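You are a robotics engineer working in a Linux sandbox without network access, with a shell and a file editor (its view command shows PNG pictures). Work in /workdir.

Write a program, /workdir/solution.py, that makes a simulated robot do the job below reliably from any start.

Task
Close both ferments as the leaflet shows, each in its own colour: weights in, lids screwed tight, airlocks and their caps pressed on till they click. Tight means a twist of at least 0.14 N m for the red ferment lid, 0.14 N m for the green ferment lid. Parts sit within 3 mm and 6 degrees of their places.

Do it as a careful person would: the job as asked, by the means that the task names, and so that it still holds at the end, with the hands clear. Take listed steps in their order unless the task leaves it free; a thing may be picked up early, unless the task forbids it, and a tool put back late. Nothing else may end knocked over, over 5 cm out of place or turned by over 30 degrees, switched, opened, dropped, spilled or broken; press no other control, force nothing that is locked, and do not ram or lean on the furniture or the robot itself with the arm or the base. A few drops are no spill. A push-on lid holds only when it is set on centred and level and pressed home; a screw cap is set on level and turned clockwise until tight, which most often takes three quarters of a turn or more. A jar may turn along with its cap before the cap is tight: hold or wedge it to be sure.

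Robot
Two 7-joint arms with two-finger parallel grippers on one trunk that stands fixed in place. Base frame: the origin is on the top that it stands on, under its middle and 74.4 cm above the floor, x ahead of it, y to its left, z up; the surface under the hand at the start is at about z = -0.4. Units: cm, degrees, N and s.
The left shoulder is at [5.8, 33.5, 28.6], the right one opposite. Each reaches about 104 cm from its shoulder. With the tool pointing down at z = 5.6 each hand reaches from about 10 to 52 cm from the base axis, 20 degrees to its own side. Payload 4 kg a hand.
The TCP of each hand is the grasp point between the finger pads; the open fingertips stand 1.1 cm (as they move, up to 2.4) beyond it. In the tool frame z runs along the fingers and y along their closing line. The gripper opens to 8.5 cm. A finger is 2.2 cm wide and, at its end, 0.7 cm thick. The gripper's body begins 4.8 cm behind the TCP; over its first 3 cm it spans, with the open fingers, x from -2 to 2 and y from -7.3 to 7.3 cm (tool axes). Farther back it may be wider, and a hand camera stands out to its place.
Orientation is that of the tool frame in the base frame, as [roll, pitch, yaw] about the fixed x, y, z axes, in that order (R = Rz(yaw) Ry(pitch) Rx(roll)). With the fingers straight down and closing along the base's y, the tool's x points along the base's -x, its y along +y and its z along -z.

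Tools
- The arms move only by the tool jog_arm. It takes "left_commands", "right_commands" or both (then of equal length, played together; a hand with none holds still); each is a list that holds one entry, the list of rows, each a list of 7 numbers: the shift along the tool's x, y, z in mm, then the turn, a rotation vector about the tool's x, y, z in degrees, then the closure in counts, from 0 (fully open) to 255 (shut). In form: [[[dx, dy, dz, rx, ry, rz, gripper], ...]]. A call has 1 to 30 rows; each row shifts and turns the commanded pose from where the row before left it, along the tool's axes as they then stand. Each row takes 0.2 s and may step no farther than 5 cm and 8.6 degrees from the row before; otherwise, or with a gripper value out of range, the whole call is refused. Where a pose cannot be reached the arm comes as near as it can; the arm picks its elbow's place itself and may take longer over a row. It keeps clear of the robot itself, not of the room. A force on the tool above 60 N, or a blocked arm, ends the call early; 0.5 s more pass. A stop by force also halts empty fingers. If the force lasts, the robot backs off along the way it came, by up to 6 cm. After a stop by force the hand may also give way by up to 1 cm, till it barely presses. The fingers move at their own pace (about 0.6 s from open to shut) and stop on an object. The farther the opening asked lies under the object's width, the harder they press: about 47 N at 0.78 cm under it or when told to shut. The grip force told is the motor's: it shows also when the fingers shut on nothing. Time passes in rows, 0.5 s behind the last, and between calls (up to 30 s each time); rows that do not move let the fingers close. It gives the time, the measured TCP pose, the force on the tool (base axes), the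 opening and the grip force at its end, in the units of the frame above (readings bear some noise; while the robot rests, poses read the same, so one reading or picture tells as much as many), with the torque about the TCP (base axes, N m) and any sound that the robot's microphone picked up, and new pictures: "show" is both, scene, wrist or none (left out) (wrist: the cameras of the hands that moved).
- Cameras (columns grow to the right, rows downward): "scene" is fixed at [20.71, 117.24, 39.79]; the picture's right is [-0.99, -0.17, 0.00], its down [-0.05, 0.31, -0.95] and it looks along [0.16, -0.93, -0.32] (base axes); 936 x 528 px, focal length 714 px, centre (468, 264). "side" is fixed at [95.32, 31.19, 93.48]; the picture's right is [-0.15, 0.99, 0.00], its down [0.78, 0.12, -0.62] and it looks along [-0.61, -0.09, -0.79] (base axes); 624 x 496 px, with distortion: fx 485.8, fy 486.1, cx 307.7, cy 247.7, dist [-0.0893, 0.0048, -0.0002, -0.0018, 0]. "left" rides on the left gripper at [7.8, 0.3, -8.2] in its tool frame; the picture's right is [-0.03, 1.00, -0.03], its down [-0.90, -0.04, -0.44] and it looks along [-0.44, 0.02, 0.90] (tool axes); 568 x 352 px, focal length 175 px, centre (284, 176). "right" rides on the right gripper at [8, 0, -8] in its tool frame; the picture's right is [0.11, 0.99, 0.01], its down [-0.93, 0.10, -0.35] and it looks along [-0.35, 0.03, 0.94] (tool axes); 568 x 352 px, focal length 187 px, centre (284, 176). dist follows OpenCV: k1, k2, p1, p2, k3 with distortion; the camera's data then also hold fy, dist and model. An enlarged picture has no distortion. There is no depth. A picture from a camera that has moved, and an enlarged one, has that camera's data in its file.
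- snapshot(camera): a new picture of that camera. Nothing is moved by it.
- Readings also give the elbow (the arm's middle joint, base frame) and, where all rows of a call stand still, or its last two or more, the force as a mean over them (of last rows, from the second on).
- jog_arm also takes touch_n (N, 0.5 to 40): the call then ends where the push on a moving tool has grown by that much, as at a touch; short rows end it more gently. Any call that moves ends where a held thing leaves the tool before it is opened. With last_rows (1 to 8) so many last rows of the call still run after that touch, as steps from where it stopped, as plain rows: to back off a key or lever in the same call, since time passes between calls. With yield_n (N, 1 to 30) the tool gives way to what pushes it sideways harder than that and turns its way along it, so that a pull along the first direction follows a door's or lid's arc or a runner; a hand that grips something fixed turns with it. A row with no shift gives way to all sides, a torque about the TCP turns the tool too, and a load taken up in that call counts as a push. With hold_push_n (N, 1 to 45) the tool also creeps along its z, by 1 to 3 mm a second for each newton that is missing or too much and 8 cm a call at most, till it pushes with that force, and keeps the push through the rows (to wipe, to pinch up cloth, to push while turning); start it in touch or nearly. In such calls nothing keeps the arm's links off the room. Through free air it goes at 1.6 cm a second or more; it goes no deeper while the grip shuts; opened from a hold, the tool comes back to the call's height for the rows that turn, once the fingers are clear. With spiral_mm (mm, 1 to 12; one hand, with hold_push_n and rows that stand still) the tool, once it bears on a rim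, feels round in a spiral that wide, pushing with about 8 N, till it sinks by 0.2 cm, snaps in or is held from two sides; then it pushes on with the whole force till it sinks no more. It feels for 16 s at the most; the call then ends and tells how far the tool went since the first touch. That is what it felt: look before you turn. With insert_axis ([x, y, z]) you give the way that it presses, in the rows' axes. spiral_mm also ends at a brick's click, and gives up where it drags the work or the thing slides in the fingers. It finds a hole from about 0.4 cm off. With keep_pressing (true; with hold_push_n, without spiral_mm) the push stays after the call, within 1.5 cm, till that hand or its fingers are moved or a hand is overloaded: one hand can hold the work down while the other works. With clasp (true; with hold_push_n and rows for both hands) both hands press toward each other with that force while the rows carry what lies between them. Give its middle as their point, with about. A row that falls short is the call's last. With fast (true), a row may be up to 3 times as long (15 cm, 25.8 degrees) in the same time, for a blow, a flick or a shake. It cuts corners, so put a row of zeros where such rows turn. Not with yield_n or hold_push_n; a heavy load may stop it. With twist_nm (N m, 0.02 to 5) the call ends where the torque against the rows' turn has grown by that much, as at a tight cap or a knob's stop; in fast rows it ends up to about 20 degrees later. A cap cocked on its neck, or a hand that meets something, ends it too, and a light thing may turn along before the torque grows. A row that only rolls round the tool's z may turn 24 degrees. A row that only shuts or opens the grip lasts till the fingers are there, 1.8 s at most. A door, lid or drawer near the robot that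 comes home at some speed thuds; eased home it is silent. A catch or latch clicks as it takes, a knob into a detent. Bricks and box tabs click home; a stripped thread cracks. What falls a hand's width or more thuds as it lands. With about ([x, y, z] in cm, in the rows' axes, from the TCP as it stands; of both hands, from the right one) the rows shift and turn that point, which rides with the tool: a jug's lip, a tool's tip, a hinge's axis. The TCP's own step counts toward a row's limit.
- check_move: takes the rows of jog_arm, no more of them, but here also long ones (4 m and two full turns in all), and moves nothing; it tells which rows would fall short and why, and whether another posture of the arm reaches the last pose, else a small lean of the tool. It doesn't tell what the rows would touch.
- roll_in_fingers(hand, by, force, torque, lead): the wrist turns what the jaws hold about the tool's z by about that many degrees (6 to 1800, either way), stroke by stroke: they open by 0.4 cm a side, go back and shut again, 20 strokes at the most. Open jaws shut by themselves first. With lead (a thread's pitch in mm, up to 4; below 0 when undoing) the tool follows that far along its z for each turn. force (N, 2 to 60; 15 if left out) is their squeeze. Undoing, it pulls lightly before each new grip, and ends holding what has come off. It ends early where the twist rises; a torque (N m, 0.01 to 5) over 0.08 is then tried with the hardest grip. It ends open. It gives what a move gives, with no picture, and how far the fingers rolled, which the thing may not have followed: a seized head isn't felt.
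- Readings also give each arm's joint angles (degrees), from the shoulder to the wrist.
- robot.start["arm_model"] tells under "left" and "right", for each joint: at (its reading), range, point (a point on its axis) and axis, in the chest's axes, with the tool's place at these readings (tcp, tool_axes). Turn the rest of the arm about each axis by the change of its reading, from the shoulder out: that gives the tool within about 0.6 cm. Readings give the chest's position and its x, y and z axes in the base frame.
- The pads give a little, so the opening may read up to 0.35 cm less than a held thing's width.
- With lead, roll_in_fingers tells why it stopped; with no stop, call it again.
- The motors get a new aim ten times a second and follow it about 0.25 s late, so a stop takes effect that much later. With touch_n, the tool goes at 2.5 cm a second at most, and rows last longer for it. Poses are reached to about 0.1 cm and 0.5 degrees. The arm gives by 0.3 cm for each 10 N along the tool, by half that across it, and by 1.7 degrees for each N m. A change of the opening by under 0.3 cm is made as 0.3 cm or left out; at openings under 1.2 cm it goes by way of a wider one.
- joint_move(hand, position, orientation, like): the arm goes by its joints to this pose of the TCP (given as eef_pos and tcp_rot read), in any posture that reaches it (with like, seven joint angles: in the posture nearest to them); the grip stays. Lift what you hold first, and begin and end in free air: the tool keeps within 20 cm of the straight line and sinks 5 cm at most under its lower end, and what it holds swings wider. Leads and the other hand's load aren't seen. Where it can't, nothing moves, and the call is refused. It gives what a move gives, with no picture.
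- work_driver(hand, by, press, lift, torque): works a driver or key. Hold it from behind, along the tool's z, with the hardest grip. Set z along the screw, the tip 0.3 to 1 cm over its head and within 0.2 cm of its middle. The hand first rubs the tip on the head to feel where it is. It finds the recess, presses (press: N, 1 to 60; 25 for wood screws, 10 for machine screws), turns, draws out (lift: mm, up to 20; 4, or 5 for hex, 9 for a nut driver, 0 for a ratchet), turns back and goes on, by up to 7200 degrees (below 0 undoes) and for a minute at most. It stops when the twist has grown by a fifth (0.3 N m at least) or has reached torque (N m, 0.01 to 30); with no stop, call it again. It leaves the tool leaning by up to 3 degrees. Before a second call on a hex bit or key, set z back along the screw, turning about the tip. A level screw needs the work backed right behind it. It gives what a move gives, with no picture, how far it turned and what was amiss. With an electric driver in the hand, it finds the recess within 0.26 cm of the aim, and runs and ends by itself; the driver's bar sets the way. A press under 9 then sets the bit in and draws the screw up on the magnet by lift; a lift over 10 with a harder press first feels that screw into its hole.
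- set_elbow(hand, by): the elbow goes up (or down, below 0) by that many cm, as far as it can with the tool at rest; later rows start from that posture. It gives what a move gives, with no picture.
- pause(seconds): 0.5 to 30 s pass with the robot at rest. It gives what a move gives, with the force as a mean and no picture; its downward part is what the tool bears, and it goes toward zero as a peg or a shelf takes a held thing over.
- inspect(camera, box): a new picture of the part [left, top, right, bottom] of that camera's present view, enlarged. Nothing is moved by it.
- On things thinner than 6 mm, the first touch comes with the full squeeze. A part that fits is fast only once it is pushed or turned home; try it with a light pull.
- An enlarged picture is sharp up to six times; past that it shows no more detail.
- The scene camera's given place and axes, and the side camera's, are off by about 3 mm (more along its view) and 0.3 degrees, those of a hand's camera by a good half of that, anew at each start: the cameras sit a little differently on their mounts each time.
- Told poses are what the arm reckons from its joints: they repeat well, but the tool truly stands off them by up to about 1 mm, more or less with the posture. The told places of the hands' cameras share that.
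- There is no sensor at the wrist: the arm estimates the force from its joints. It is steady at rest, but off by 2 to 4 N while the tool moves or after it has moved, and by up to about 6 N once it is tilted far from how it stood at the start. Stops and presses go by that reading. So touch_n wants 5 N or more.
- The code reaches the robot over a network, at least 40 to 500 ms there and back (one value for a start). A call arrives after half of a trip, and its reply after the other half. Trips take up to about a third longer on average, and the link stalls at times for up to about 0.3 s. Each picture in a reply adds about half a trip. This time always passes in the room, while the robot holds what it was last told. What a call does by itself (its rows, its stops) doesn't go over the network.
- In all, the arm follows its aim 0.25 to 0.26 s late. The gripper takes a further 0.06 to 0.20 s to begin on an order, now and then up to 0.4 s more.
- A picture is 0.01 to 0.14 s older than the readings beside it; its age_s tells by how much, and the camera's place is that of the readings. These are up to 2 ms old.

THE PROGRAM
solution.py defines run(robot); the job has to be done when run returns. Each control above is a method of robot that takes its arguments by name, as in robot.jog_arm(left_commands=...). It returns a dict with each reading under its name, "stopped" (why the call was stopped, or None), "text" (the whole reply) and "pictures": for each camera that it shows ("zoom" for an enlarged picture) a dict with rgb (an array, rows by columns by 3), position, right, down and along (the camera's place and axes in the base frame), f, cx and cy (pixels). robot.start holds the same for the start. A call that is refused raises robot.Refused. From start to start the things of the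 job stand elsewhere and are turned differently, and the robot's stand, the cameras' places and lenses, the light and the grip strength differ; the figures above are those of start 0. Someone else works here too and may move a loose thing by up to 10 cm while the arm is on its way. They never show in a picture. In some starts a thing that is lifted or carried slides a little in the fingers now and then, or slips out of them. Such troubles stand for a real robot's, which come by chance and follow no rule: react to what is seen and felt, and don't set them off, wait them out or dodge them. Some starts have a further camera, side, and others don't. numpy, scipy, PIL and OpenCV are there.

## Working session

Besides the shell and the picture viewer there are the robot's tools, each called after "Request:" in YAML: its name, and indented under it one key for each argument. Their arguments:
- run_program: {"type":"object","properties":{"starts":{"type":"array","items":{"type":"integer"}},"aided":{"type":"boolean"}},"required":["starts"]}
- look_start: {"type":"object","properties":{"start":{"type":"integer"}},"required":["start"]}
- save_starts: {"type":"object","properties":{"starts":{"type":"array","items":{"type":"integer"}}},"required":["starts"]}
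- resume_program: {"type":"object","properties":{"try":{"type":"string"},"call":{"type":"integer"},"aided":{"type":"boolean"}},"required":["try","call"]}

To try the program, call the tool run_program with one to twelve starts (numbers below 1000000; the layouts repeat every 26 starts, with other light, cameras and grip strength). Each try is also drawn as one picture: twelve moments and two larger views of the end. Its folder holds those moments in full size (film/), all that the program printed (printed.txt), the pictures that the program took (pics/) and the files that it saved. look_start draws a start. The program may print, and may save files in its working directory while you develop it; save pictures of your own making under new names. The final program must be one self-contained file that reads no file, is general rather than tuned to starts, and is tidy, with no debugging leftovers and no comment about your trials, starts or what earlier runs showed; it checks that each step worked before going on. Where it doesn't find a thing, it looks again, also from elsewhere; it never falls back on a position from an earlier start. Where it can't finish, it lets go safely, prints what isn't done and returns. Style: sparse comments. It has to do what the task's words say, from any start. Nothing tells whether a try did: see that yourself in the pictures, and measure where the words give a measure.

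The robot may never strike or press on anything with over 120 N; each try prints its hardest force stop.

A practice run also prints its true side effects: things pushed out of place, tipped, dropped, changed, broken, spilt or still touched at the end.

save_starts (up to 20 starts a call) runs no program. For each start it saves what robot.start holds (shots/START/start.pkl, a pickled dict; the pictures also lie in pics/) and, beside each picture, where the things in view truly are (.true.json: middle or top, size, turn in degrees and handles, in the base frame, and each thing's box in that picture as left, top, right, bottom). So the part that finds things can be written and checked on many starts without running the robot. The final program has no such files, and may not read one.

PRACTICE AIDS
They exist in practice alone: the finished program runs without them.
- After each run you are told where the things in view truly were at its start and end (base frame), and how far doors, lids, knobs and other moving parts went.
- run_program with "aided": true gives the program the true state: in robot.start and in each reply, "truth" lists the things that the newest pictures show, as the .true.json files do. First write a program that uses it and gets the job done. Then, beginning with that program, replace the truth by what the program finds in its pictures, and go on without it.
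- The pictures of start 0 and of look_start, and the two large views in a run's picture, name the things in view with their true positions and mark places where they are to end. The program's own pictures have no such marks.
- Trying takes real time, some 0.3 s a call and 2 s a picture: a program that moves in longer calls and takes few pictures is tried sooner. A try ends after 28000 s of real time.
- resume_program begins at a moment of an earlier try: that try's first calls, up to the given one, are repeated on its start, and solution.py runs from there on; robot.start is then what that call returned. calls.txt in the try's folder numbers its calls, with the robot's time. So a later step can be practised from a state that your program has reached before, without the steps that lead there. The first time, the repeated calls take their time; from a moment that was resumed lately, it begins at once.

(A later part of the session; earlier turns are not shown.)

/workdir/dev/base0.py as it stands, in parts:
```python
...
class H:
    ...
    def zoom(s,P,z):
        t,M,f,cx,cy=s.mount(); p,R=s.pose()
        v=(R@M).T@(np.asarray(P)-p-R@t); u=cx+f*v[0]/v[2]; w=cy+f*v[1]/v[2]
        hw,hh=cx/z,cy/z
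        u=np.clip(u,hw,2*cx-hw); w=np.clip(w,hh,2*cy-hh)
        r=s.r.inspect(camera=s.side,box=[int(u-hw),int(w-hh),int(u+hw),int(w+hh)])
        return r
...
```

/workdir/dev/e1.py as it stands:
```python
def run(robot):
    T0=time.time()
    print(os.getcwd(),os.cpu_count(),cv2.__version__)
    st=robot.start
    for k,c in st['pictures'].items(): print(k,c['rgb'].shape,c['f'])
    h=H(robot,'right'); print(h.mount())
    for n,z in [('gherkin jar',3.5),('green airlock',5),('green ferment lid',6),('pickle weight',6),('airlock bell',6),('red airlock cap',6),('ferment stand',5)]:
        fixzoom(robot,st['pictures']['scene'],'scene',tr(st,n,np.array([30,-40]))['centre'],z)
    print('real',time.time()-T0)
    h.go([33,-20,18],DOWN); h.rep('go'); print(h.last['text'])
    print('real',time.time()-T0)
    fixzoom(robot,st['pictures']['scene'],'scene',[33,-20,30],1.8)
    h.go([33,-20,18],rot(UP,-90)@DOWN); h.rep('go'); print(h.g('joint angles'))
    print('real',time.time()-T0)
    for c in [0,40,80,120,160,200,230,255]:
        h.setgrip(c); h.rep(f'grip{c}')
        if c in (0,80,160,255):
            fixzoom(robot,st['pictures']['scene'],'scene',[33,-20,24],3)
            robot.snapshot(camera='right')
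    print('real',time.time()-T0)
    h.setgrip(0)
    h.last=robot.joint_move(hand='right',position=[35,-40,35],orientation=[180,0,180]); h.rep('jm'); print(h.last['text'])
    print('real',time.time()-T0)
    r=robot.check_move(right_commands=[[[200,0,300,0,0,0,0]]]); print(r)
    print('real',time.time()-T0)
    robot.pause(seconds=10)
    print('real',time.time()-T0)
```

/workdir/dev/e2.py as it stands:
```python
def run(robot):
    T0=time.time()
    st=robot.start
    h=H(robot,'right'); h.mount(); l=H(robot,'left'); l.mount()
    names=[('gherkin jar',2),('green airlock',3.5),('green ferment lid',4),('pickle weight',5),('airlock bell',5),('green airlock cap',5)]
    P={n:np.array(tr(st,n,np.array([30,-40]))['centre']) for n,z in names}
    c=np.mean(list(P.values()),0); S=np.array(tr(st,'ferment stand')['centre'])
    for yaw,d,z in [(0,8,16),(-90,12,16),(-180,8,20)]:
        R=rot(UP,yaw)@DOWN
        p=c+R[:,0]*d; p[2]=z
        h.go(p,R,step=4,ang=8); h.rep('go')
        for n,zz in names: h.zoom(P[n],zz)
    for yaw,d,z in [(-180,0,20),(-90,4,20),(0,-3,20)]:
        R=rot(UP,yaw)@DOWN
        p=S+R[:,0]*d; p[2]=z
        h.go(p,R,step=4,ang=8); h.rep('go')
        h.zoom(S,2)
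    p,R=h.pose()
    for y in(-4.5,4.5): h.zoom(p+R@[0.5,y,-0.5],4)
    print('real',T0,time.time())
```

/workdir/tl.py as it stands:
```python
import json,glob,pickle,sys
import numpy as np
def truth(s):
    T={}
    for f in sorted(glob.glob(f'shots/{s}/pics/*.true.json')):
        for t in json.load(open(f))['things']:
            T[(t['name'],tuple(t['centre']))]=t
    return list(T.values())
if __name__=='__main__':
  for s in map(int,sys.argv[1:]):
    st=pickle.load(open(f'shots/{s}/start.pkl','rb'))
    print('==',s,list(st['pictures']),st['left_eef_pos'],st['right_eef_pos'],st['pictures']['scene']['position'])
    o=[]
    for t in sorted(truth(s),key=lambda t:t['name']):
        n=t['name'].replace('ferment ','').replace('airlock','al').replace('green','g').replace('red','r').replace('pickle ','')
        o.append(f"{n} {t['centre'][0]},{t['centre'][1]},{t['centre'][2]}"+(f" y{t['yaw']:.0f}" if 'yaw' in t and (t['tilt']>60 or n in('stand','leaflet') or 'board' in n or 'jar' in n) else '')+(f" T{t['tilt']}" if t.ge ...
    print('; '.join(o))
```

View /workdir/tmp/a.png

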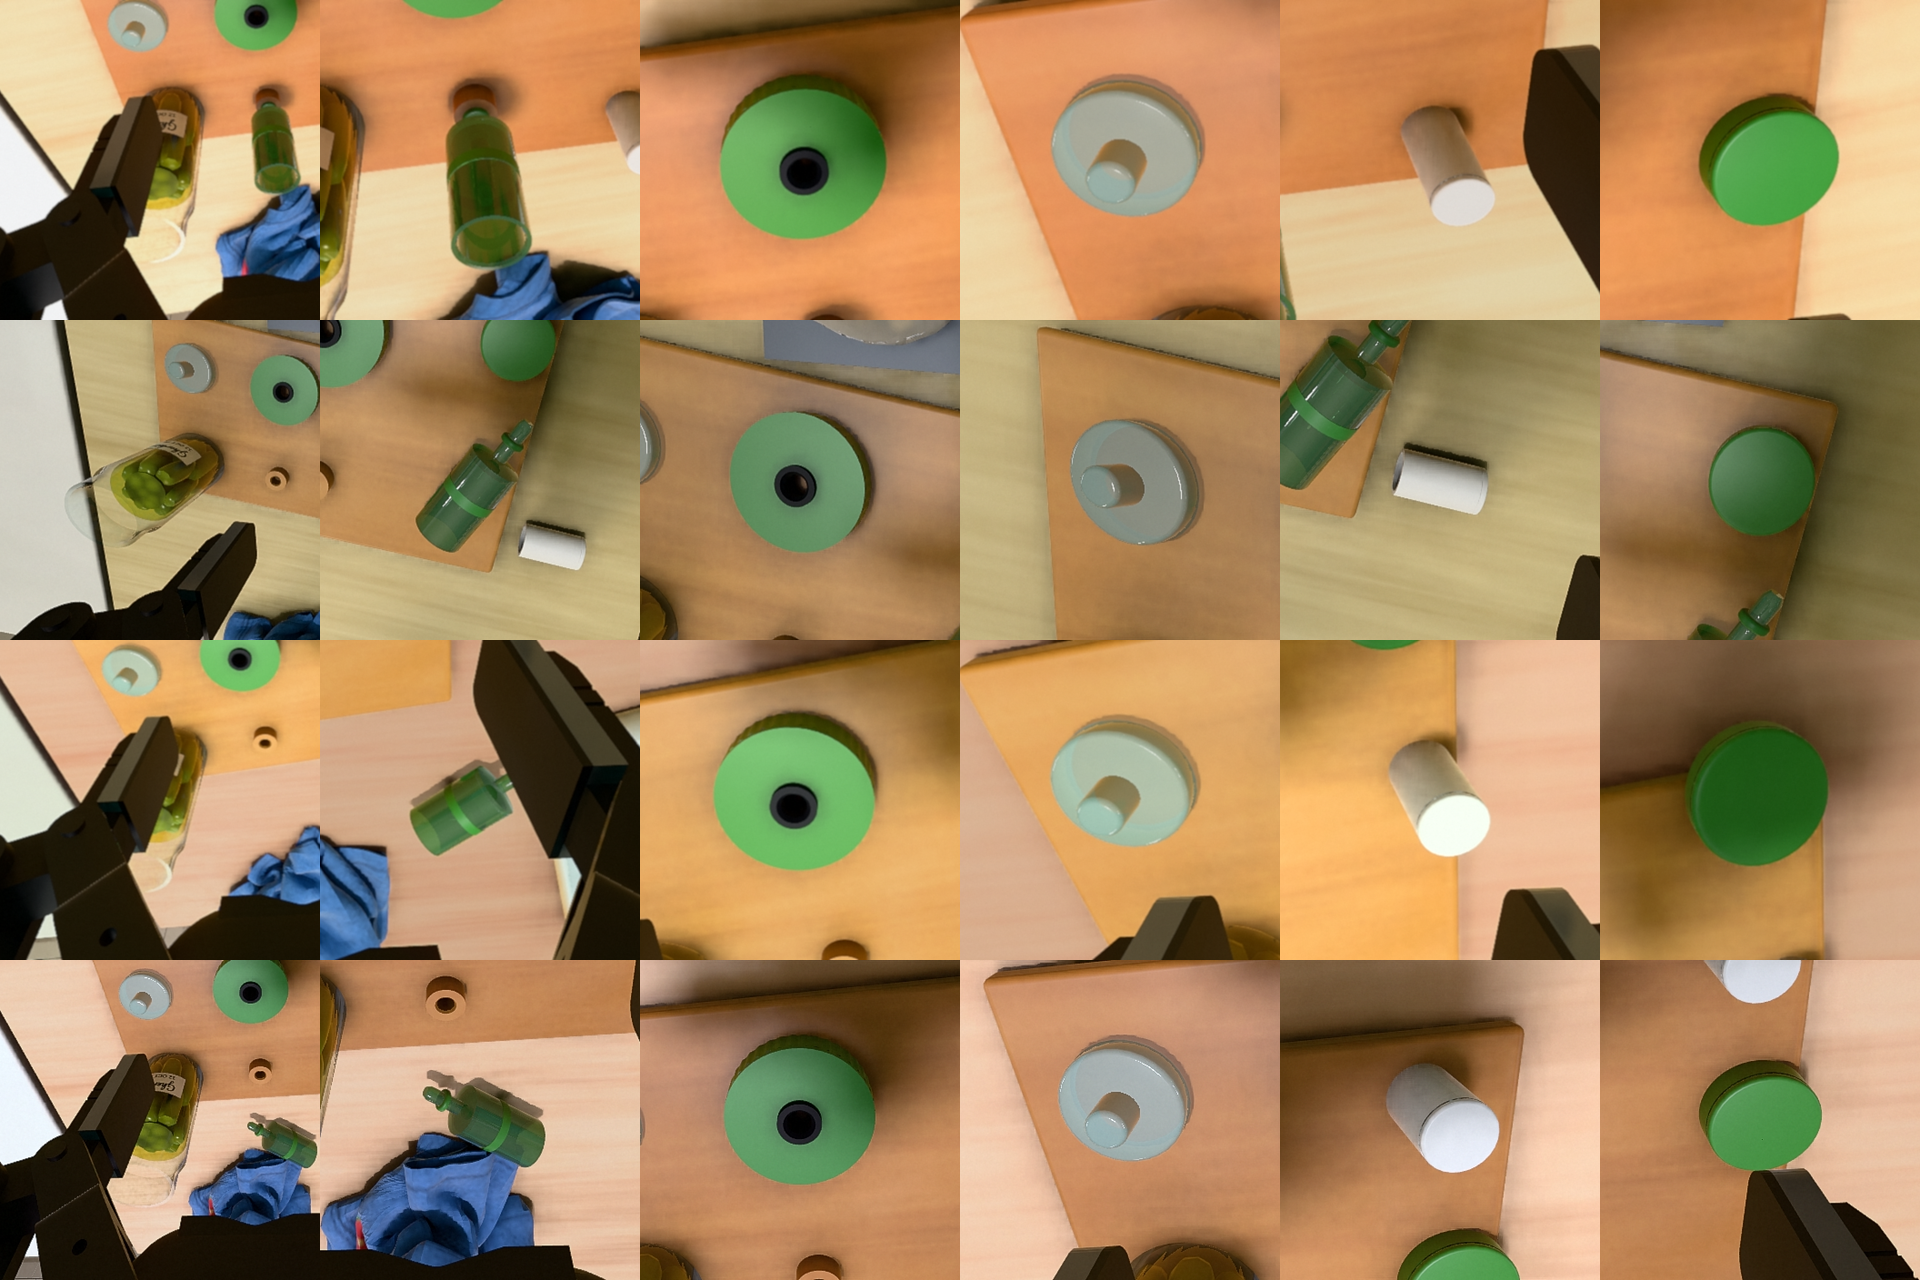

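View /workdir/tmp/b.png

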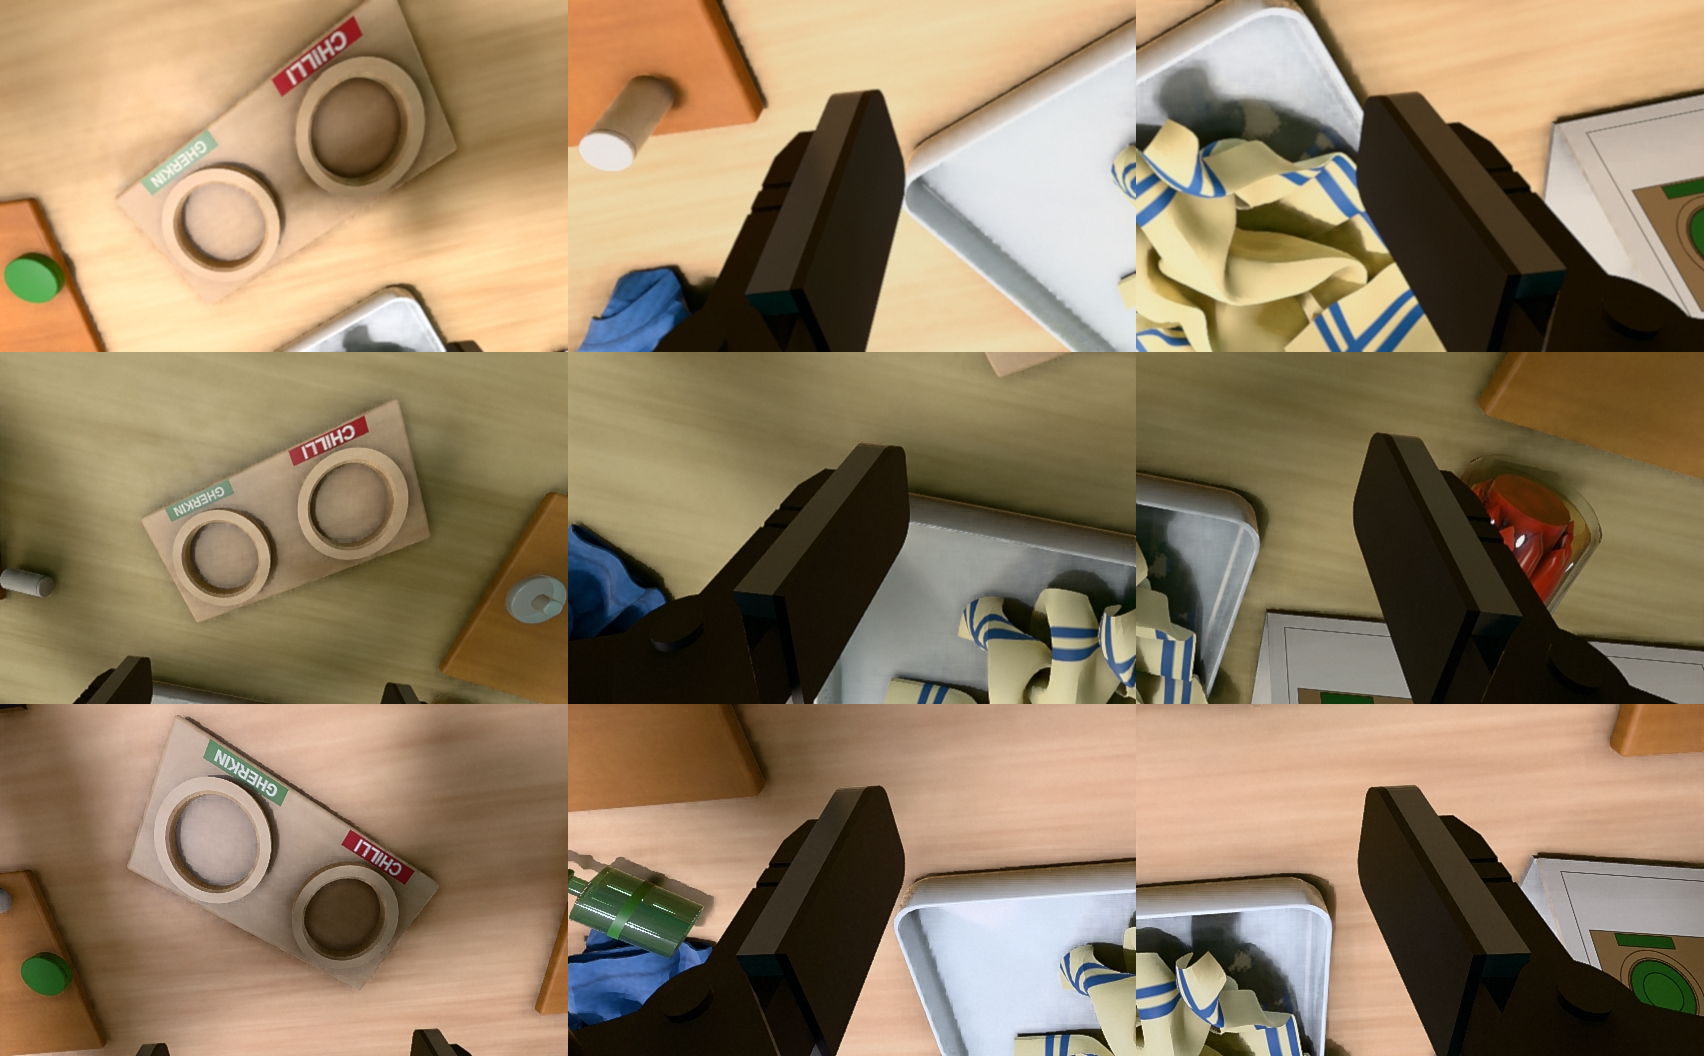

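```bash
cd /workdir; cat > dev/vis0.py <<'E'
import numpy as np, cv2, json, glob, pickle
from scipy.spatial.transform import Rotation as Rot
from scipy.optimize import least_squares
from PIL import Image
UP=np.array([0,0,1.])
def unit(v):
    v=np.asarray(v,float); return v/np.linalg.norm(v,axis=-1,keepdims=True)
class V:
    def __init__(s,f):
        c=json.load(open(f.replace('.png','.json'))); s.rgb=np.array(Image.open(f).convert('RGB'))
        s.pos=np.array(c['position']); s.M=np.array([c['right'],c['down'],c['along']]); s.f=c['f']; s.c=np.array([c['cx'],c['cy']])-0.5
        s.img=cv2.GaussianBlur(s.rgb.astype(np.float32),(0,0),0.7); s.name=f
    def proj(s,P,off=np.zeros(6)):
        q=(P-s.pos)@s.M.T-off[:3]; q=q+np.cross(off[3:],q)
        return s.f*q[...,:2]/q[...,2:]+s.c
def elem(e,p,a,cam,solids,n=48):
    d=cam-p; hc=d@a; u=d-hc*a; D=np.linalg.norm(u); u/=D; v=np.cross(a,u)
    if e[0]=='ring':
        ph=np.arange(n)*2*np.pi/n; L=np.c_[e[1]*np.cos(ph),e[1]*np.sin(ph),np.full(n,e[2])]; T=np.c_[-np.sin(ph),np.cos(ph),0*ph]
    else:
        ph=np.arccos(min(e[1]/D,1))*np.repeat([1,-1],8); L=np.c_[e[1]*np.cos(ph),e[1]*np.sin(ph),np.tile(np.linspace(e[2],e[3],10)[1:-1],2)]; T=np.tile([0,0,1.],(16,1))
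    ok=np.ones(len(L),bool); r=np.array([D,0,hc])-L
    for R,h0,h1 in solids:
        t0=(h0-L[:,2])/r[:,2]; t1=(h1-L[:,2])/r[:,2]; lo=np.maximum(np.minimum(t0,t1),0); hi=np.maximum(t0,t1)
        t=np.clip(-(L[:,:2]*r[:,:2]).sum(1)/(r[:,:2]**2).sum(1),lo,hi)
        ok&=~((hi>lo)&(np.linalg.norm(L[:,:2]+t[:,None]*r[:,:2],axis=1)<R))
    B=np.array([u,v,a]); return p+L@B,T@B,ok
def find(v,x,n,L):
    s=np.arange(-L-1,L+1.01,0.5); t=np.c_[-n[:,1],n[:,0]]
    pr=0
    for k in(-1.5,0,1.5):
        q=(x[:,None]+s[None,:,None]*n[:,None]+k*t[:,None]).astype(np.float32)
        pr=pr+cv2.remap(v.img,q[...,0],q[...,1],cv2.INTER_LINEAR,borderMode=cv2.BORDER_REPLICATE)/3
    g=np.linalg.norm(pr[:,2:]-pr[:,:-2],axis=2); s=s[1:-1]
    pk=(g[:,1:-1]>g[:,:-2])&(g[:,1:-1]>=g[:,2:]); sc=np.where(pk,np.sqrt(g[:,1:-1])*np.exp(-0.5*(s[1:-1]/L*1.3)**2),0)
    i=sc.argmax(1)+1; r=np.arange(len(x)); a,b,c=g[r,i-1],g[r,i],g[r,i+1]
    off=s[i]+0.25*(a-c)/np.minimum(a-2*b+c,-1e-6)
    return x+off[:,None]*n,np.where(sc.max(1)>0,b,0),pr.sum(2).min(1)
E
cat > dev/meas.py <<'E'
import sys; sys.path[:0]=['dev','.']
from vis0 import *
from tl import truth
SH={'lid':dict(e=[['ring',3.0,1.6],['ring',3.05,0],['ring',.88,2.0],['ring',.88,1.6],['ring',.62,2.0]],s=[(2.9,.05,1.5),(.8,1.5,1.9)],H=2.0),
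'cap':dict(e=[['ring',1.85,1.25],['ring',1.9,0],['ring',1.9,.95],['wall',1.9,0,1.1]],s=[(1.75,.05,1.15)],H=1.3),
'bell':dict(e=[['ring',1.03,3.78],['ring',1.05,0],['ring',1.05,3.55],['wall',1.05,0,3.6]],s=[(.97,.05,3.7)],H=3.8),
'weight':dict(e=[['ring',2.1,1.1],['ring',2.1,0.1],['ring',.65,2.7],['ring',.7,1.2],['wall',.7,1.2,2.6]],s=[(2.0,.15,1.0),(.6,1,2.6)],H=2.8),
'airlock':dict(e=[['ring',1.6,8.5],['ring',1.45,8.5],['ring',1.6,2.7],['ring',1.63,4.8],['ring',1.63,5.4],['wall',1.6,2.7,8.5],['wall',.45,1.6,2.7]],s=[(1.4,2.8,8.4)],H=8.5),
'jar':dict(e=[['ring',2.65,11.5],['ring',2.4,11.5],['wall',3.0,.3,9.2],['wall',2.65,10.2,11.5],['ring',2.75,8.0],['ring',1.7,8.0],['wall',2.75,1,8],['ring',3,0]],s=[(2.6,.3,7.5)],H=11.5),
'ring':dict(e=[['ring',4.1,3.3],['ring',3.35,3.3],['ring',3.1,3.0],['ring',4.1,1.2]],s=[(4.0,1.3,2.8)],H=3.3)}
names=[('gherkin jar','jar'),('green airlock','airlock'),('green ferment lid','lid'),('pickle weight','weight'),('airlock bell','bell'),('green airlock cap','cap')]
objs=[]
for si,s in enumerate([16,17,9,6,7]):
    T=truth(s); fs=sorted(glob.glob(f'runs/00[45]_start{s}/pics/*zoom.png'))
    for i,(n,k) in enumerate(names):
        if s==7 and k=='cap': n='red airlock cap'
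        t=min([t for t in T if t['name']==n],key=lambda t:t['centre'][1])
        if t['tilt']>0: continue
        objs.append(dict(s=si,k=k,p=np.array(t['centre'])-UP*SH[k]['H']/2,v=[V(fs[i+6*j]) for j in range(1 if s==7 else 3)]))
    t=[t for t in T if t['name']=='ferment stand'][0]; y=np.radians(t['yaw'])
    for sg in(-1,1):
        if s!=7: objs.append(dict(s=si,k='ring',p=np.array(t['centre'])-UP*1.65+sg*5.5*np.array([np.cos(y),np.sin(y),0]),v=[V(f) for f in fs[18:21]]))
for o in objs:o['p0']=o['p'].copy()
keys=[(k,i,j) for k in SH for i,e in enumerate(SH[k]['e']) for j in ((1,2) if e[0]=='ring' else (1,))]
d0=np.array([SH[k]['e'][i][j] for k,i,j in keys]); off=np.zeros((5,6))
def pts(o,v,i,dp=0,de=(0,0),do=0):
    e=list(SH[o['k']]['e'][i]); e[1]+=de[0]; e[2]+=de[1]
    P,T,ok=elem(e,o['p']+dp,UP,v.pos,SH[o['k']]['s']); x=v.proj(P,off[o['s']]+do); t=unit(v.proj(P+T*.01,off[o['s']]+do)-x)
    return x,np.c_[t[:,1],-t[:,0]],ok
N=30+3*len(objs)+len(keys)
for it,Lm in enumerate([.5,.4,.3,.25,.2,.15,.12,.1,.1,.08,.07,.06,.06]):
    A=np.zeros((N,N)); b=np.zeros(N); stat={}
    for oi,o in enumerate(objs):
        for v in o['v']:
            sc=v.f/np.linalg.norm(v.pos-o['p'])
            for i,e in enumerate(SH[o['k']]['e']):
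                x,n,ok=pts(o,v,i); L=max(2,round(Lm*sc)); y,g,dk=find(v,x,n,L); r=((y-x)*n).sum(1)
                w=ok*g*g/(g*g+16)/(1+(r/(L*.3))**2)**2
                if o['k']!='lid': w=w*(dk>90)
                cols=[];J=[]
                for j in range(6): cols.append(o['s']*6+j); J.append(pts(o,v,i,do=np.eye(6)[j]*1e-4)[0])
                for j in range(3): cols.append(30+oi*3+j); J.append(pts(o,v,i,dp=np.eye(3)[j]*1e-4)[0])
                for j in((1,2) if e[0]=='ring' else (1,)): cols.append(30+3*len(objs)+keys.index((o['k'],i,j))); J.append(pts(o,v,i,de=np.eye(2)[j-1]*1e-4)[0])
                J=np.array([((j-x)*n).sum(1)/1e-4 for j in J]).T
                A[np.ix_(cols,cols)]+=J.T@(J*w[:,None]); b[cols]+=J.T@(w*r)
                stat.setdefault((o['k'],i),[]).append((w.sum(),ok.sum()))
    pw=np.r_[np.tile([1/.1**2]*3+[1/.002**2]*3,5),np.full(3*len(objs),1/.06**2),np.full(len(keys),1/(.001 if it<2 else .1)**2)]*10
    cur=np.r_[off.ravel(),np.ravel([o['p']-o['p0'] for o in objs]),np.array([SH[k]['e'][i][j] for k,i,j in keys])-d0]
    d=np.linalg.solve(A+np.diag(pw),b-pw*cur); off+=d[:30].reshape(5,6)
    for oi,o in enumerate(objs): o['p']+=d[30+3*oi:33+3*oi]
    for (k,i,j),dd in zip(keys,d[30+3*len(objs):]): SH[k]['e'][i][j]+=dd
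np.set_printoptions(precision=3,suppress=True)
print(np.c_[off[:,:3],np.degrees(off[:,3:])])
for k in SH: print(k,[(e[0],*np.round(e[1:],2).tolist(),round(float(np.divide(*np.sum(stat[k,i],0))),2)) for i,e in enumerate(SH[k]['e'])])
for s in range(5): print([(o['k'],np.round(o['p']-o['p0'],2).tolist()) for o in objs if o['s']==s])
R=[o['p'] for o in objs if o['k']=='ring']; print([np.linalg.norm(R[i]-R[i+1]) for i in range(0,8,2)])
ims=[]
for o in [o for o in objs if o['s']==4]+[o for o in objs if o['k']=='ring'][:1]+[o for o in objs if o['k']=='jar'][1:2]:
    v=o['v'][0]; im=v.rgb.copy()
    for i in range(len(SH[o['k']]['e'])):
        x,n,ok=pts(o,v,i)
        for q in x[ok]: cv2.circle(im,tuple(np.round(q).astype(int)),1,(0,0,255),-1)
    c=v.proj(o['p']+UP*SH[o['k']]['H']/2); w=528 if o['s']==4 else 264
    ims.append(cv2.resize(cv2.getRectSubPix(im,(w,w),tuple(c)),(440,440)))
Image.fromarray(np.vstack([np.hstack(ims[:4]),np.hstack(ims[4:])])).save('tmp/a.png')
E
time python3 dev/meas.py
```

```text
[[ 0.022  0.005  0.195 -0.068  0.002 -0.023]
 [ 0.094  0.028 -0.094  0.011 -0.038 -0.08 ]
 [ 0.154  0.088  0.099  0.017 -0.056 -0.045]
 [ 0.092  0.175  0.033  0.115 -0.089  0.104]
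 [-0.016 -0.02   0.03  -0.035  0.02   0.041]]
lid [('ring', 3.05, 1.56, 0.72), ('ring', 3.07, 0.01, 0.46), ('ring', 0.89, 1.96, 0.68), ('ring', 0.9, 1.63, 0.55), ('ring', 0.63, 1.98, 0.64)]
cap [('ring', 1.89, 1.2, 0.4), ('ring', 1.92, -0.02, 0.38), ('ring', 1.92, 1.12, 0.38), ('wall', 1.91, 0.0, 1.1, 0.47)]
bell [('ring', 1.05, 3.69, 0.56), ('ring', 1.06, -0.03, 0.47), ('ring', 1.05, 3.68, 0.56), ('wall', 1.05, 0.0, 3.6, 0.48)]
weight [('ring', 2.13, 1.03, 0.47), ('ring', 2.11, 0.14, 0.26), ('ring', 0.68, 2.65, 0.29), ('ring', 0.69, 1.26, 0.59), ('wall', 0.69, 1.2, 2.6, 0.57)]
airlock [('ring', 1.6, 8.46, 0.43), ('ring', 1.42, 8.46, 0.29), ('ring', 1.57, 2.73, 0.29), ('ring', 1.61, 4.83, 0.21), ('ring', 1.64, 5.4, 0.21), ('wall', 1.61, 2.7, 8.5, 0.29), ('wall', 0.45, 1.6, 2.7, 0.02)]
jar [('ring', 2.64, 11.49, 0.21), ('ring', 2.37, 11.49, 0.18), ('wall', 3.0, 0.3, 9.2, 0.55), ('wall', 2.64, 10.2, 11.5, 0.33), ('ring', 2.7, 7.98, 0.11), ('ring', 1.69, 8.0, 0.11), ('wall', 2.7, 1.0, 8.0, 0.5), ('ring', 2.96, 0.05, 0.19)]
ring [('ring', 4.08, 3.31, 0.14), ('ring', 3.33, 3.31, 0.14), ('ring', 3.09, 3.03, 0.18), ('ring', 4.1, 1.2, 0.18)]
[('jar', [-0.0, -0.04, -0.01]), ('airlock', [-0.04, -0.02, 0.03]), ('lid', [-0.07, 0.01, 0.01]), ('weight', [-0.03, -0.01, 0.02]), ('bell', [-0.03, 0.02, 0.02]), ('cap', [-0.02, 0.03, -0.01]), ('ring', [0.0, -0.0, -0.0]), ('ring', [0.01, -0.0, -0.0])]
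[('jar', [0.01, -0.01, -0.01]), ('lid', [0.03, 0.02, -0.04]), ('weight', [0.05, 0.0, -0.0]), ('cap', [-0.0, 0.02, 0.01]), ('ring', [0.03, 0.04, 0.01]), ('ring', [0.0, 0.0, 0.0])]
[('jar', [-0.03, -0.01, 0.02]), ('lid', [-0.0, -0.01, -0.02]), ('weight', [-0.01, -0.03, 0.01]), ('bell', [-0.05, -0.03, -0.0]), ('cap', [-0.06, -0.06, 0.02]), ('ring', [0.01, 0.01, -0.0]), ('ring', [-0.0, -0.01, 0.0])]
[('jar', [-0.02, -0.0, 0.01]), ('lid', [-0.03, -0.01, -0.03]), ('weight', [-0.02, -0.01, -0.02]), ('bell', [0.06, 0.01, -0.02]), ('cap', [0.07, 0.02, 0.04]), ('ring', [0.01, -0.01, 0.0]), ('ring', [0.02, -0.02, 0.0])]
[('jar', [0.05, -0.03, -0.0]), ('airlock', [0.03, -0.03, -0.04]), ('lid', [-0.02, 0.04, 0.06]), ('weight', [-0.03, 0.0, -0.01]), ('bell', [-0.04, 0.01, 0.0]), ('cap', [0.01, -0.01, -0.02])]
[np.float64(11.00518017618149), np.float64(11.020051891486233), np.float64(11.01102123287261), np.float64(11.000657348086433)]
real	0m13.685s
user	0m13.423s
sys	0m0.333s
```

View /workdir/tmp/a.png

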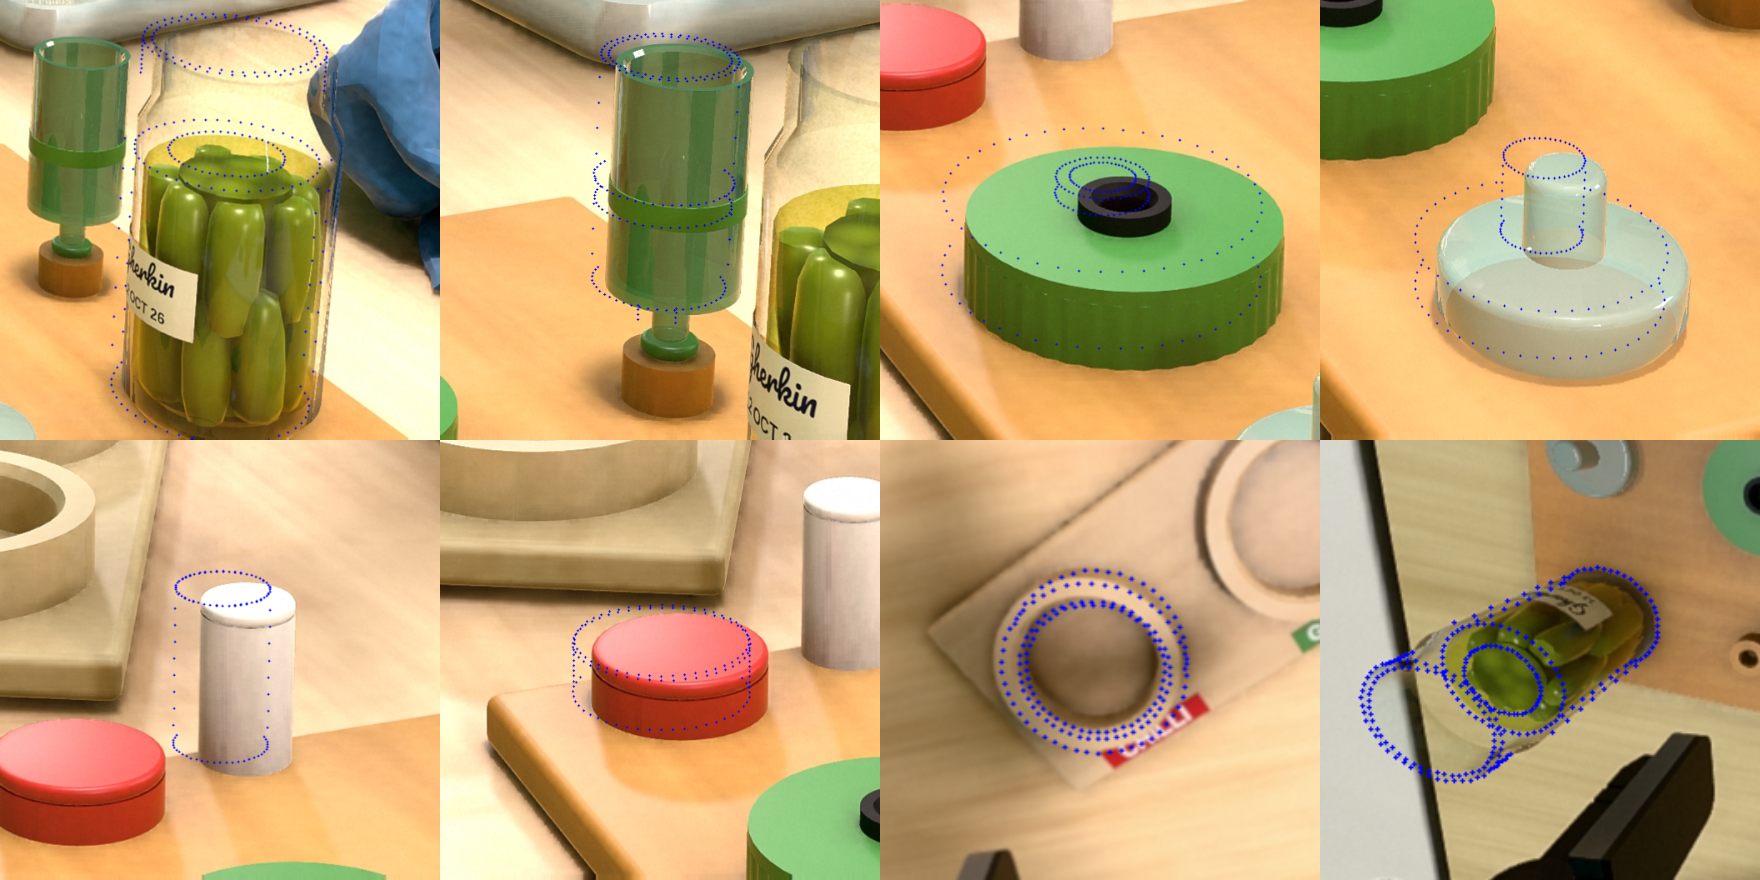

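```bash
cd /workdir; sed -i 's/off=np.zeros((5,6))/off=np.zeros((5,6)); off[4,3:5]=[-.0045,.0062]/; s/sg\*5.5/sg*6.0/; s/\[.ring.,2.75,8.0\],\[.ring.,1.7,8.0\]/["ring",2.7,7.9],["ring",1.6,7.9]/; s/\[.5,.4,.3,.25,.2,.15,.12,.1,.1,.08,.07,.06,.06\]/[.3,.25,.2,.15,.12,.1,.1,.1,.08,.08,.07,.06,.06,.05,.05]/; s/it<2 else/it<4 else/' dev/meas.py; python3 dev/meas.py | grep -v "^\[('jar"
```

```text
[[ 0.016  0.008  0.155 -0.042 -0.015 -0.028]
 [ 0.094  0.032 -0.103  0.012 -0.03  -0.085]
 [ 0.126  0.068  0.044  0.031 -0.065  0.017]
 [ 0.036  0.052 -0.008  0.025 -0.027  0.017]
 [-0.122 -0.124  0.029 -0.172  0.245  0.034]]
lid [('ring', 3.05, 1.57, 0.51), ('ring', 3.05, -0.01, 0.38), ('ring', 0.9, 1.98, 0.5), ('ring', 0.89, 1.58, 0.41), ('ring', 0.64, 1.98, 0.51)]
cap [('ring', 1.88, 1.27, 0.28), ('ring', 1.92, 0.02, 0.31), ('ring', 1.92, 0.97, 0.2), ('wall', 1.91, 0.0, 1.1, 0.44)]
bell [('ring', 1.05, 3.76, 0.3), ('ring', 1.06, 0.01, 0.4), ('ring', 1.06, 3.5, 0.37), ('wall', 1.05, 0.0, 3.6, 0.38)]
weight [('ring', 2.12, 1.07, 0.3), ('ring', 2.09, 0.08, 0.19), ('ring', 0.67, 2.68, 0.24), ('ring', 0.69, 1.26, 0.41), ('wall', 0.69, 1.2, 2.6, 0.45)]
airlock [('ring', 1.6, 8.49, 0.55), ('ring', 1.43, 8.49, 0.41), ('ring', 1.58, 2.72, 0.16), ('ring', 1.61, 4.81, 0.16), ('ring', 1.64, 5.42, 0.19), ('wall', 1.6, 2.7, 8.5, 0.3), ('wall', 0.43, 1.6, 2.7, 0.3)]
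jar [('ring', 2.64, 11.51, 0.17), ('ring', 2.38, 11.51, 0.15), ('wall', 3.0, 0.3, 9.2, 0.46), ('wall', 2.64, 10.2, 11.5, 0.27), ('ring', 2.68, 7.83, 0.25), ('ring', 1.59, 7.92, 0.11), ('wall', 2.71, 1.0, 8.0, 0.42), ('ring', 3.0, 0.01, 0.19)]
ring [('ring', 4.11, 3.31, 0.13), ('ring', 3.35, 3.29, 0.12), ('ring', 3.08, 2.99, 0.18), ('ring', 4.11, 1.21, 0.12)]
[np.float64(11.997488960946457), np.float64(11.987490814950359), np.float64(11.982179092328991), np.float64(11.997312377795634)]
```

View /workdir/tmp/a.png

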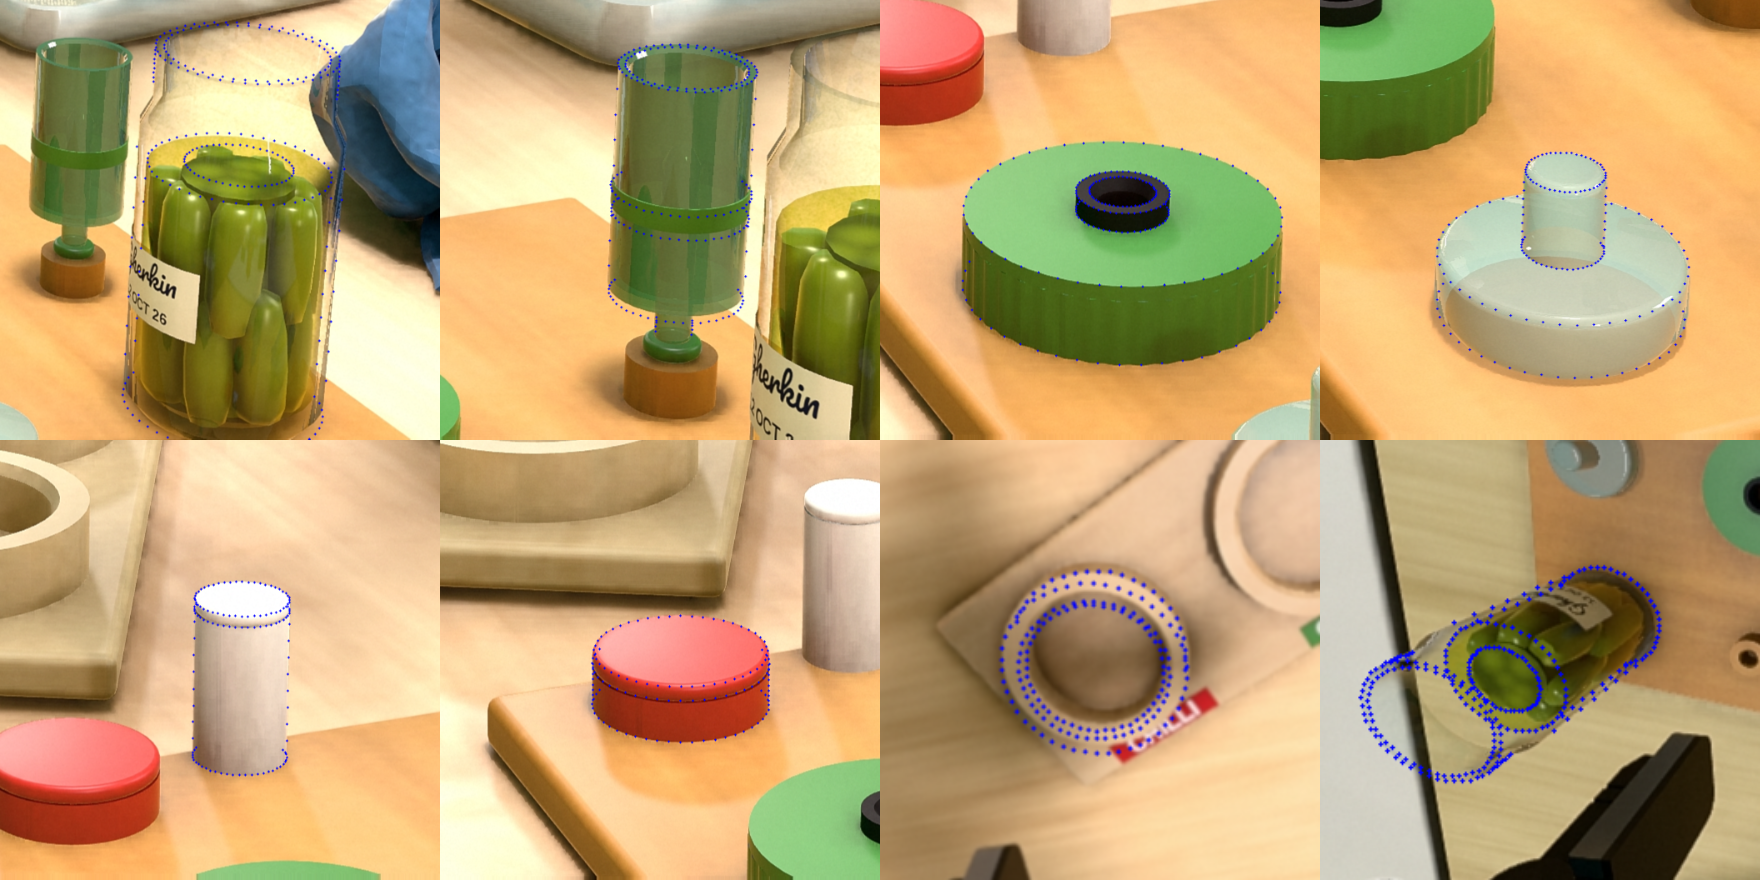

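```bash
cd /workdir; sed -i 's/np.array(\[np.cos(y),np.sin(y),0\]),v=/np.array([np.cos(y),np.sin(y),0])+.6*np.array([-np.sin(y),np.cos(y),0]),v=/; s/\["ring",1.6,7.9\]/["ring",1.6,7.6]/; s/\[.ring.,1.6,2.7\],\[.ring.,1.63,4.8\],\[.ring.,1.63,5.4\]/["ring",1.6,2.9],["ring",1.63,4.9],["ring",1.63,5.5]/; s/\[.ring.,1.9,.95\]/["ring",1.9,.9]/' dev/meas.py; python3 dev/meas.py | cut -c1-330
```

```text
[[ 0.014  0.008  0.155 -0.038 -0.015 -0.029]
 [ 0.094  0.032 -0.1    0.009 -0.032 -0.083]
 [ 0.127  0.067  0.052  0.033 -0.062  0.02 ]
 [ 0.039  0.06  -0.004  0.034 -0.033  0.009]
 [-0.123 -0.131  0.026 -0.167  0.246  0.048]]
lid [('ring', 3.05, 1.58, 0.52), ('ring', 3.05, -0.01, 0.38), ('ring', 0.9, 1.98, 0.5), ('ring', 0.89, 1.58, 0.41), ('ring', 0.64, 1.98, 0.51)]
cap [('ring', 1.88, 1.27, 0.29), ('ring', 1.91, 0.01, 0.31), ('ring', 1.92, 0.92, 0.21), ('wall', 1.91, 0.0, 1.1, 0.42)]
bell [('ring', 1.05, 3.76, 0.29), ('ring', 1.06, 0.01, 0.4), ('ring', 1.05, 3.5, 0.37), ('wall', 1.05, 0.0, 3.6, 0.38)]
weight [('ring', 2.12, 1.07, 0.3), ('ring', 2.09, 0.08, 0.19), ('ring', 0.67, 2.68, 0.24), ('ring', 0.69, 1.26, 0.41), ('wall', 0.69, 1.2, 2.6, 0.45)]
airlock [('ring', 1.6, 8.47, 0.52), ('ring', 1.43, 8.48, 0.34), ('ring', 1.6, 2.89, 0.45), ('ring', 1.62, 4.96, 0.49), ('ring', 1.63, 5.56, 0.43), ('wall', 1.6, 2.7, 8.5, 0.31), ('wall', 0.45, 1.6, 2.7, 0.22)]
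jar [('ring', 2.64, 11.5, 0.17), ('ring', 2.38, 11.51, 0.14), ('wall', 3.0, 0.3, 9.2, 0.47), ('wall', 2.64, 10.2, 11.5, 0.26), ('ring', 2.67, 7.84, 0.24), ('ring', 1.67, 7.58, 0.29), ('wall', 2.71, 1.0, 8.0, 0.43), ('ring', 2.99, 0.03, 0.2)]
ring [('ring', 4.1, 3.3, 0.11), ('ring', 3.33, 3.31, 0.12), ('ring', 3.09, 2.97, 0.17), ('ring', 4.1, 1.2, 0.12)]
[('jar', [-0.0, -0.04, -0.0]), ('airlock', [-0.05, -0.03, 0.02]), ('lid', [-0.07, 0.01, 0.04]), ('weight', [-0.02, -0.01, 0.01]), ('bell', [-0.04, 0.03, 0.01]), ('cap', [-0.02, 0.03, -0.02]), ('ring', [-0.01, -0.01, -0.0]), ('ring', [-0.01, 0.0, -0.0])]
[('jar', [0.01, -0.01, -0.01]), ('lid', [0.03, 0.03, -0.04]), ('weight', [0.05, 0.01, -0.0]), ('cap', [0.01, 0.01, 0.02]), ('ring', [0.0, 0.0, -0.0]), ('ring', [-0.01, 0.0, -0.0])]
[('jar', [-0.02, -0.01, 0.02]), ('lid', [-0.01, -0.01, -0.03]), ('weight', [0.0, -0.03, 0.01]), ('bell', [0.01, -0.01, -0.0]), ('cap', [-0.03, -0.03, 0.0]), ('ring', [0.01, -0.02, 0.0]), ('ring', [-0.02, 0.0, -0.0])]
[('jar', [0.0, -0.01, -0.01]), ('lid', [0.0, 0.0, 0.02]), ('weight', [-0.01, 0.01, -0.01]), ('bell', [-0.01, 0.0, -0.01]), ('cap', [0.02, -0.01, -0.0]), ('ring', [0.0, 0.01, -0.0]), ('ring', [0.0, 0.01, -0.0])]
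[('jar', [-0.01, -0.0, -0.01]), ('airlock', [-0.02, 0.01, -0.0]), ('lid', [0.01, -0.02, -0.03]), ('weight', [-0.01, -0.01, -0.02]), ('bell', [0.07, -0.03, -0.02]), ('cap', [0.0, 0.01, 0.02])]
[np.float64(11.990063926272699), np.float64(11.992014418116261), np.float64(11.975804066278465), np.float64(12.000035096491777)]
```

```bash
cd /workdir; sed -i 's/sg\*6.0/sg*6.2/; s/+.6\*np.array/+.4*np.array/' dev/meas.py; python3 dev/meas.py | grep -o "^ring.*\|('ring', \[.*\|np.float64(1[12].*"
```

```text
ring [('ring', 4.1, 3.3, 0.1), ('ring', 3.38, 3.32, 0.11), ('ring', 3.08, 2.98, 0.12), ('ring', 4.1, 1.2, 0.11)]
('ring', [-0.0, -0.0, -0.0]), ('ring', [-0.01, -0.01, 0.0])]
('ring', [0.0, 0.0, 0.0]), ('ring', [-0.01, 0.0, -0.0])]
('ring', [0.0, 0.01, 0.0]), ('ring', [-0.0, -0.0, 0.0])]
('ring', [-0.01, -0.01, -0.0]), ('ring', [-0.0, 0.0, 0.0])]
np.float64(12.40166466751578), np.float64(12.396464541003864), np.float64(12.404248318678675), np.float64(12.387188323470985)]
```

```bash
cd /workdir; cat > dev/rect.py <<'E'
import sys; sys.path[:0]=['dev','.']
from vis0 import *
from tl import truth
out=[]
for s,j,z in[(16,20,3.3),(6,19,3.3),(6,20,1.2),(17,18,1.2)]:
    t=[t for t in truth(s) if t['name']=='ferment stand'][0]; y=np.radians(t['yaw']); v=V(sorted(glob.glob(f'runs/005_start{s}/pics/*zoom.png'))[j])
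    X,Y=np.meshgrid(np.arange(-12,12,1/32),np.arange(6.5,-6.5,-1/32))
    P=np.array(t['centre'])+UP*(z-1.65)+X[...,None]*[np.cos(y),np.sin(y),0]+Y[...,None]*[-np.sin(y),np.cos(y),0]
    q=v.proj(P).astype(np.float32); im=cv2.remap(v.rgb,q[...,0],q[...,1],cv2.INTER_CUBIC)
    im[16::32,::2]=(0,0,255); im[::2,::32]=(0,0,255); im[208]=0; im[:,384]=0
    out.append(im)
Image.fromarray(np.vstack([np.hstack(out[:2]),np.hstack(out[2:])])).save('tmp/a.png')
E
python3 dev/rect.py
```

```text
(no output)
```

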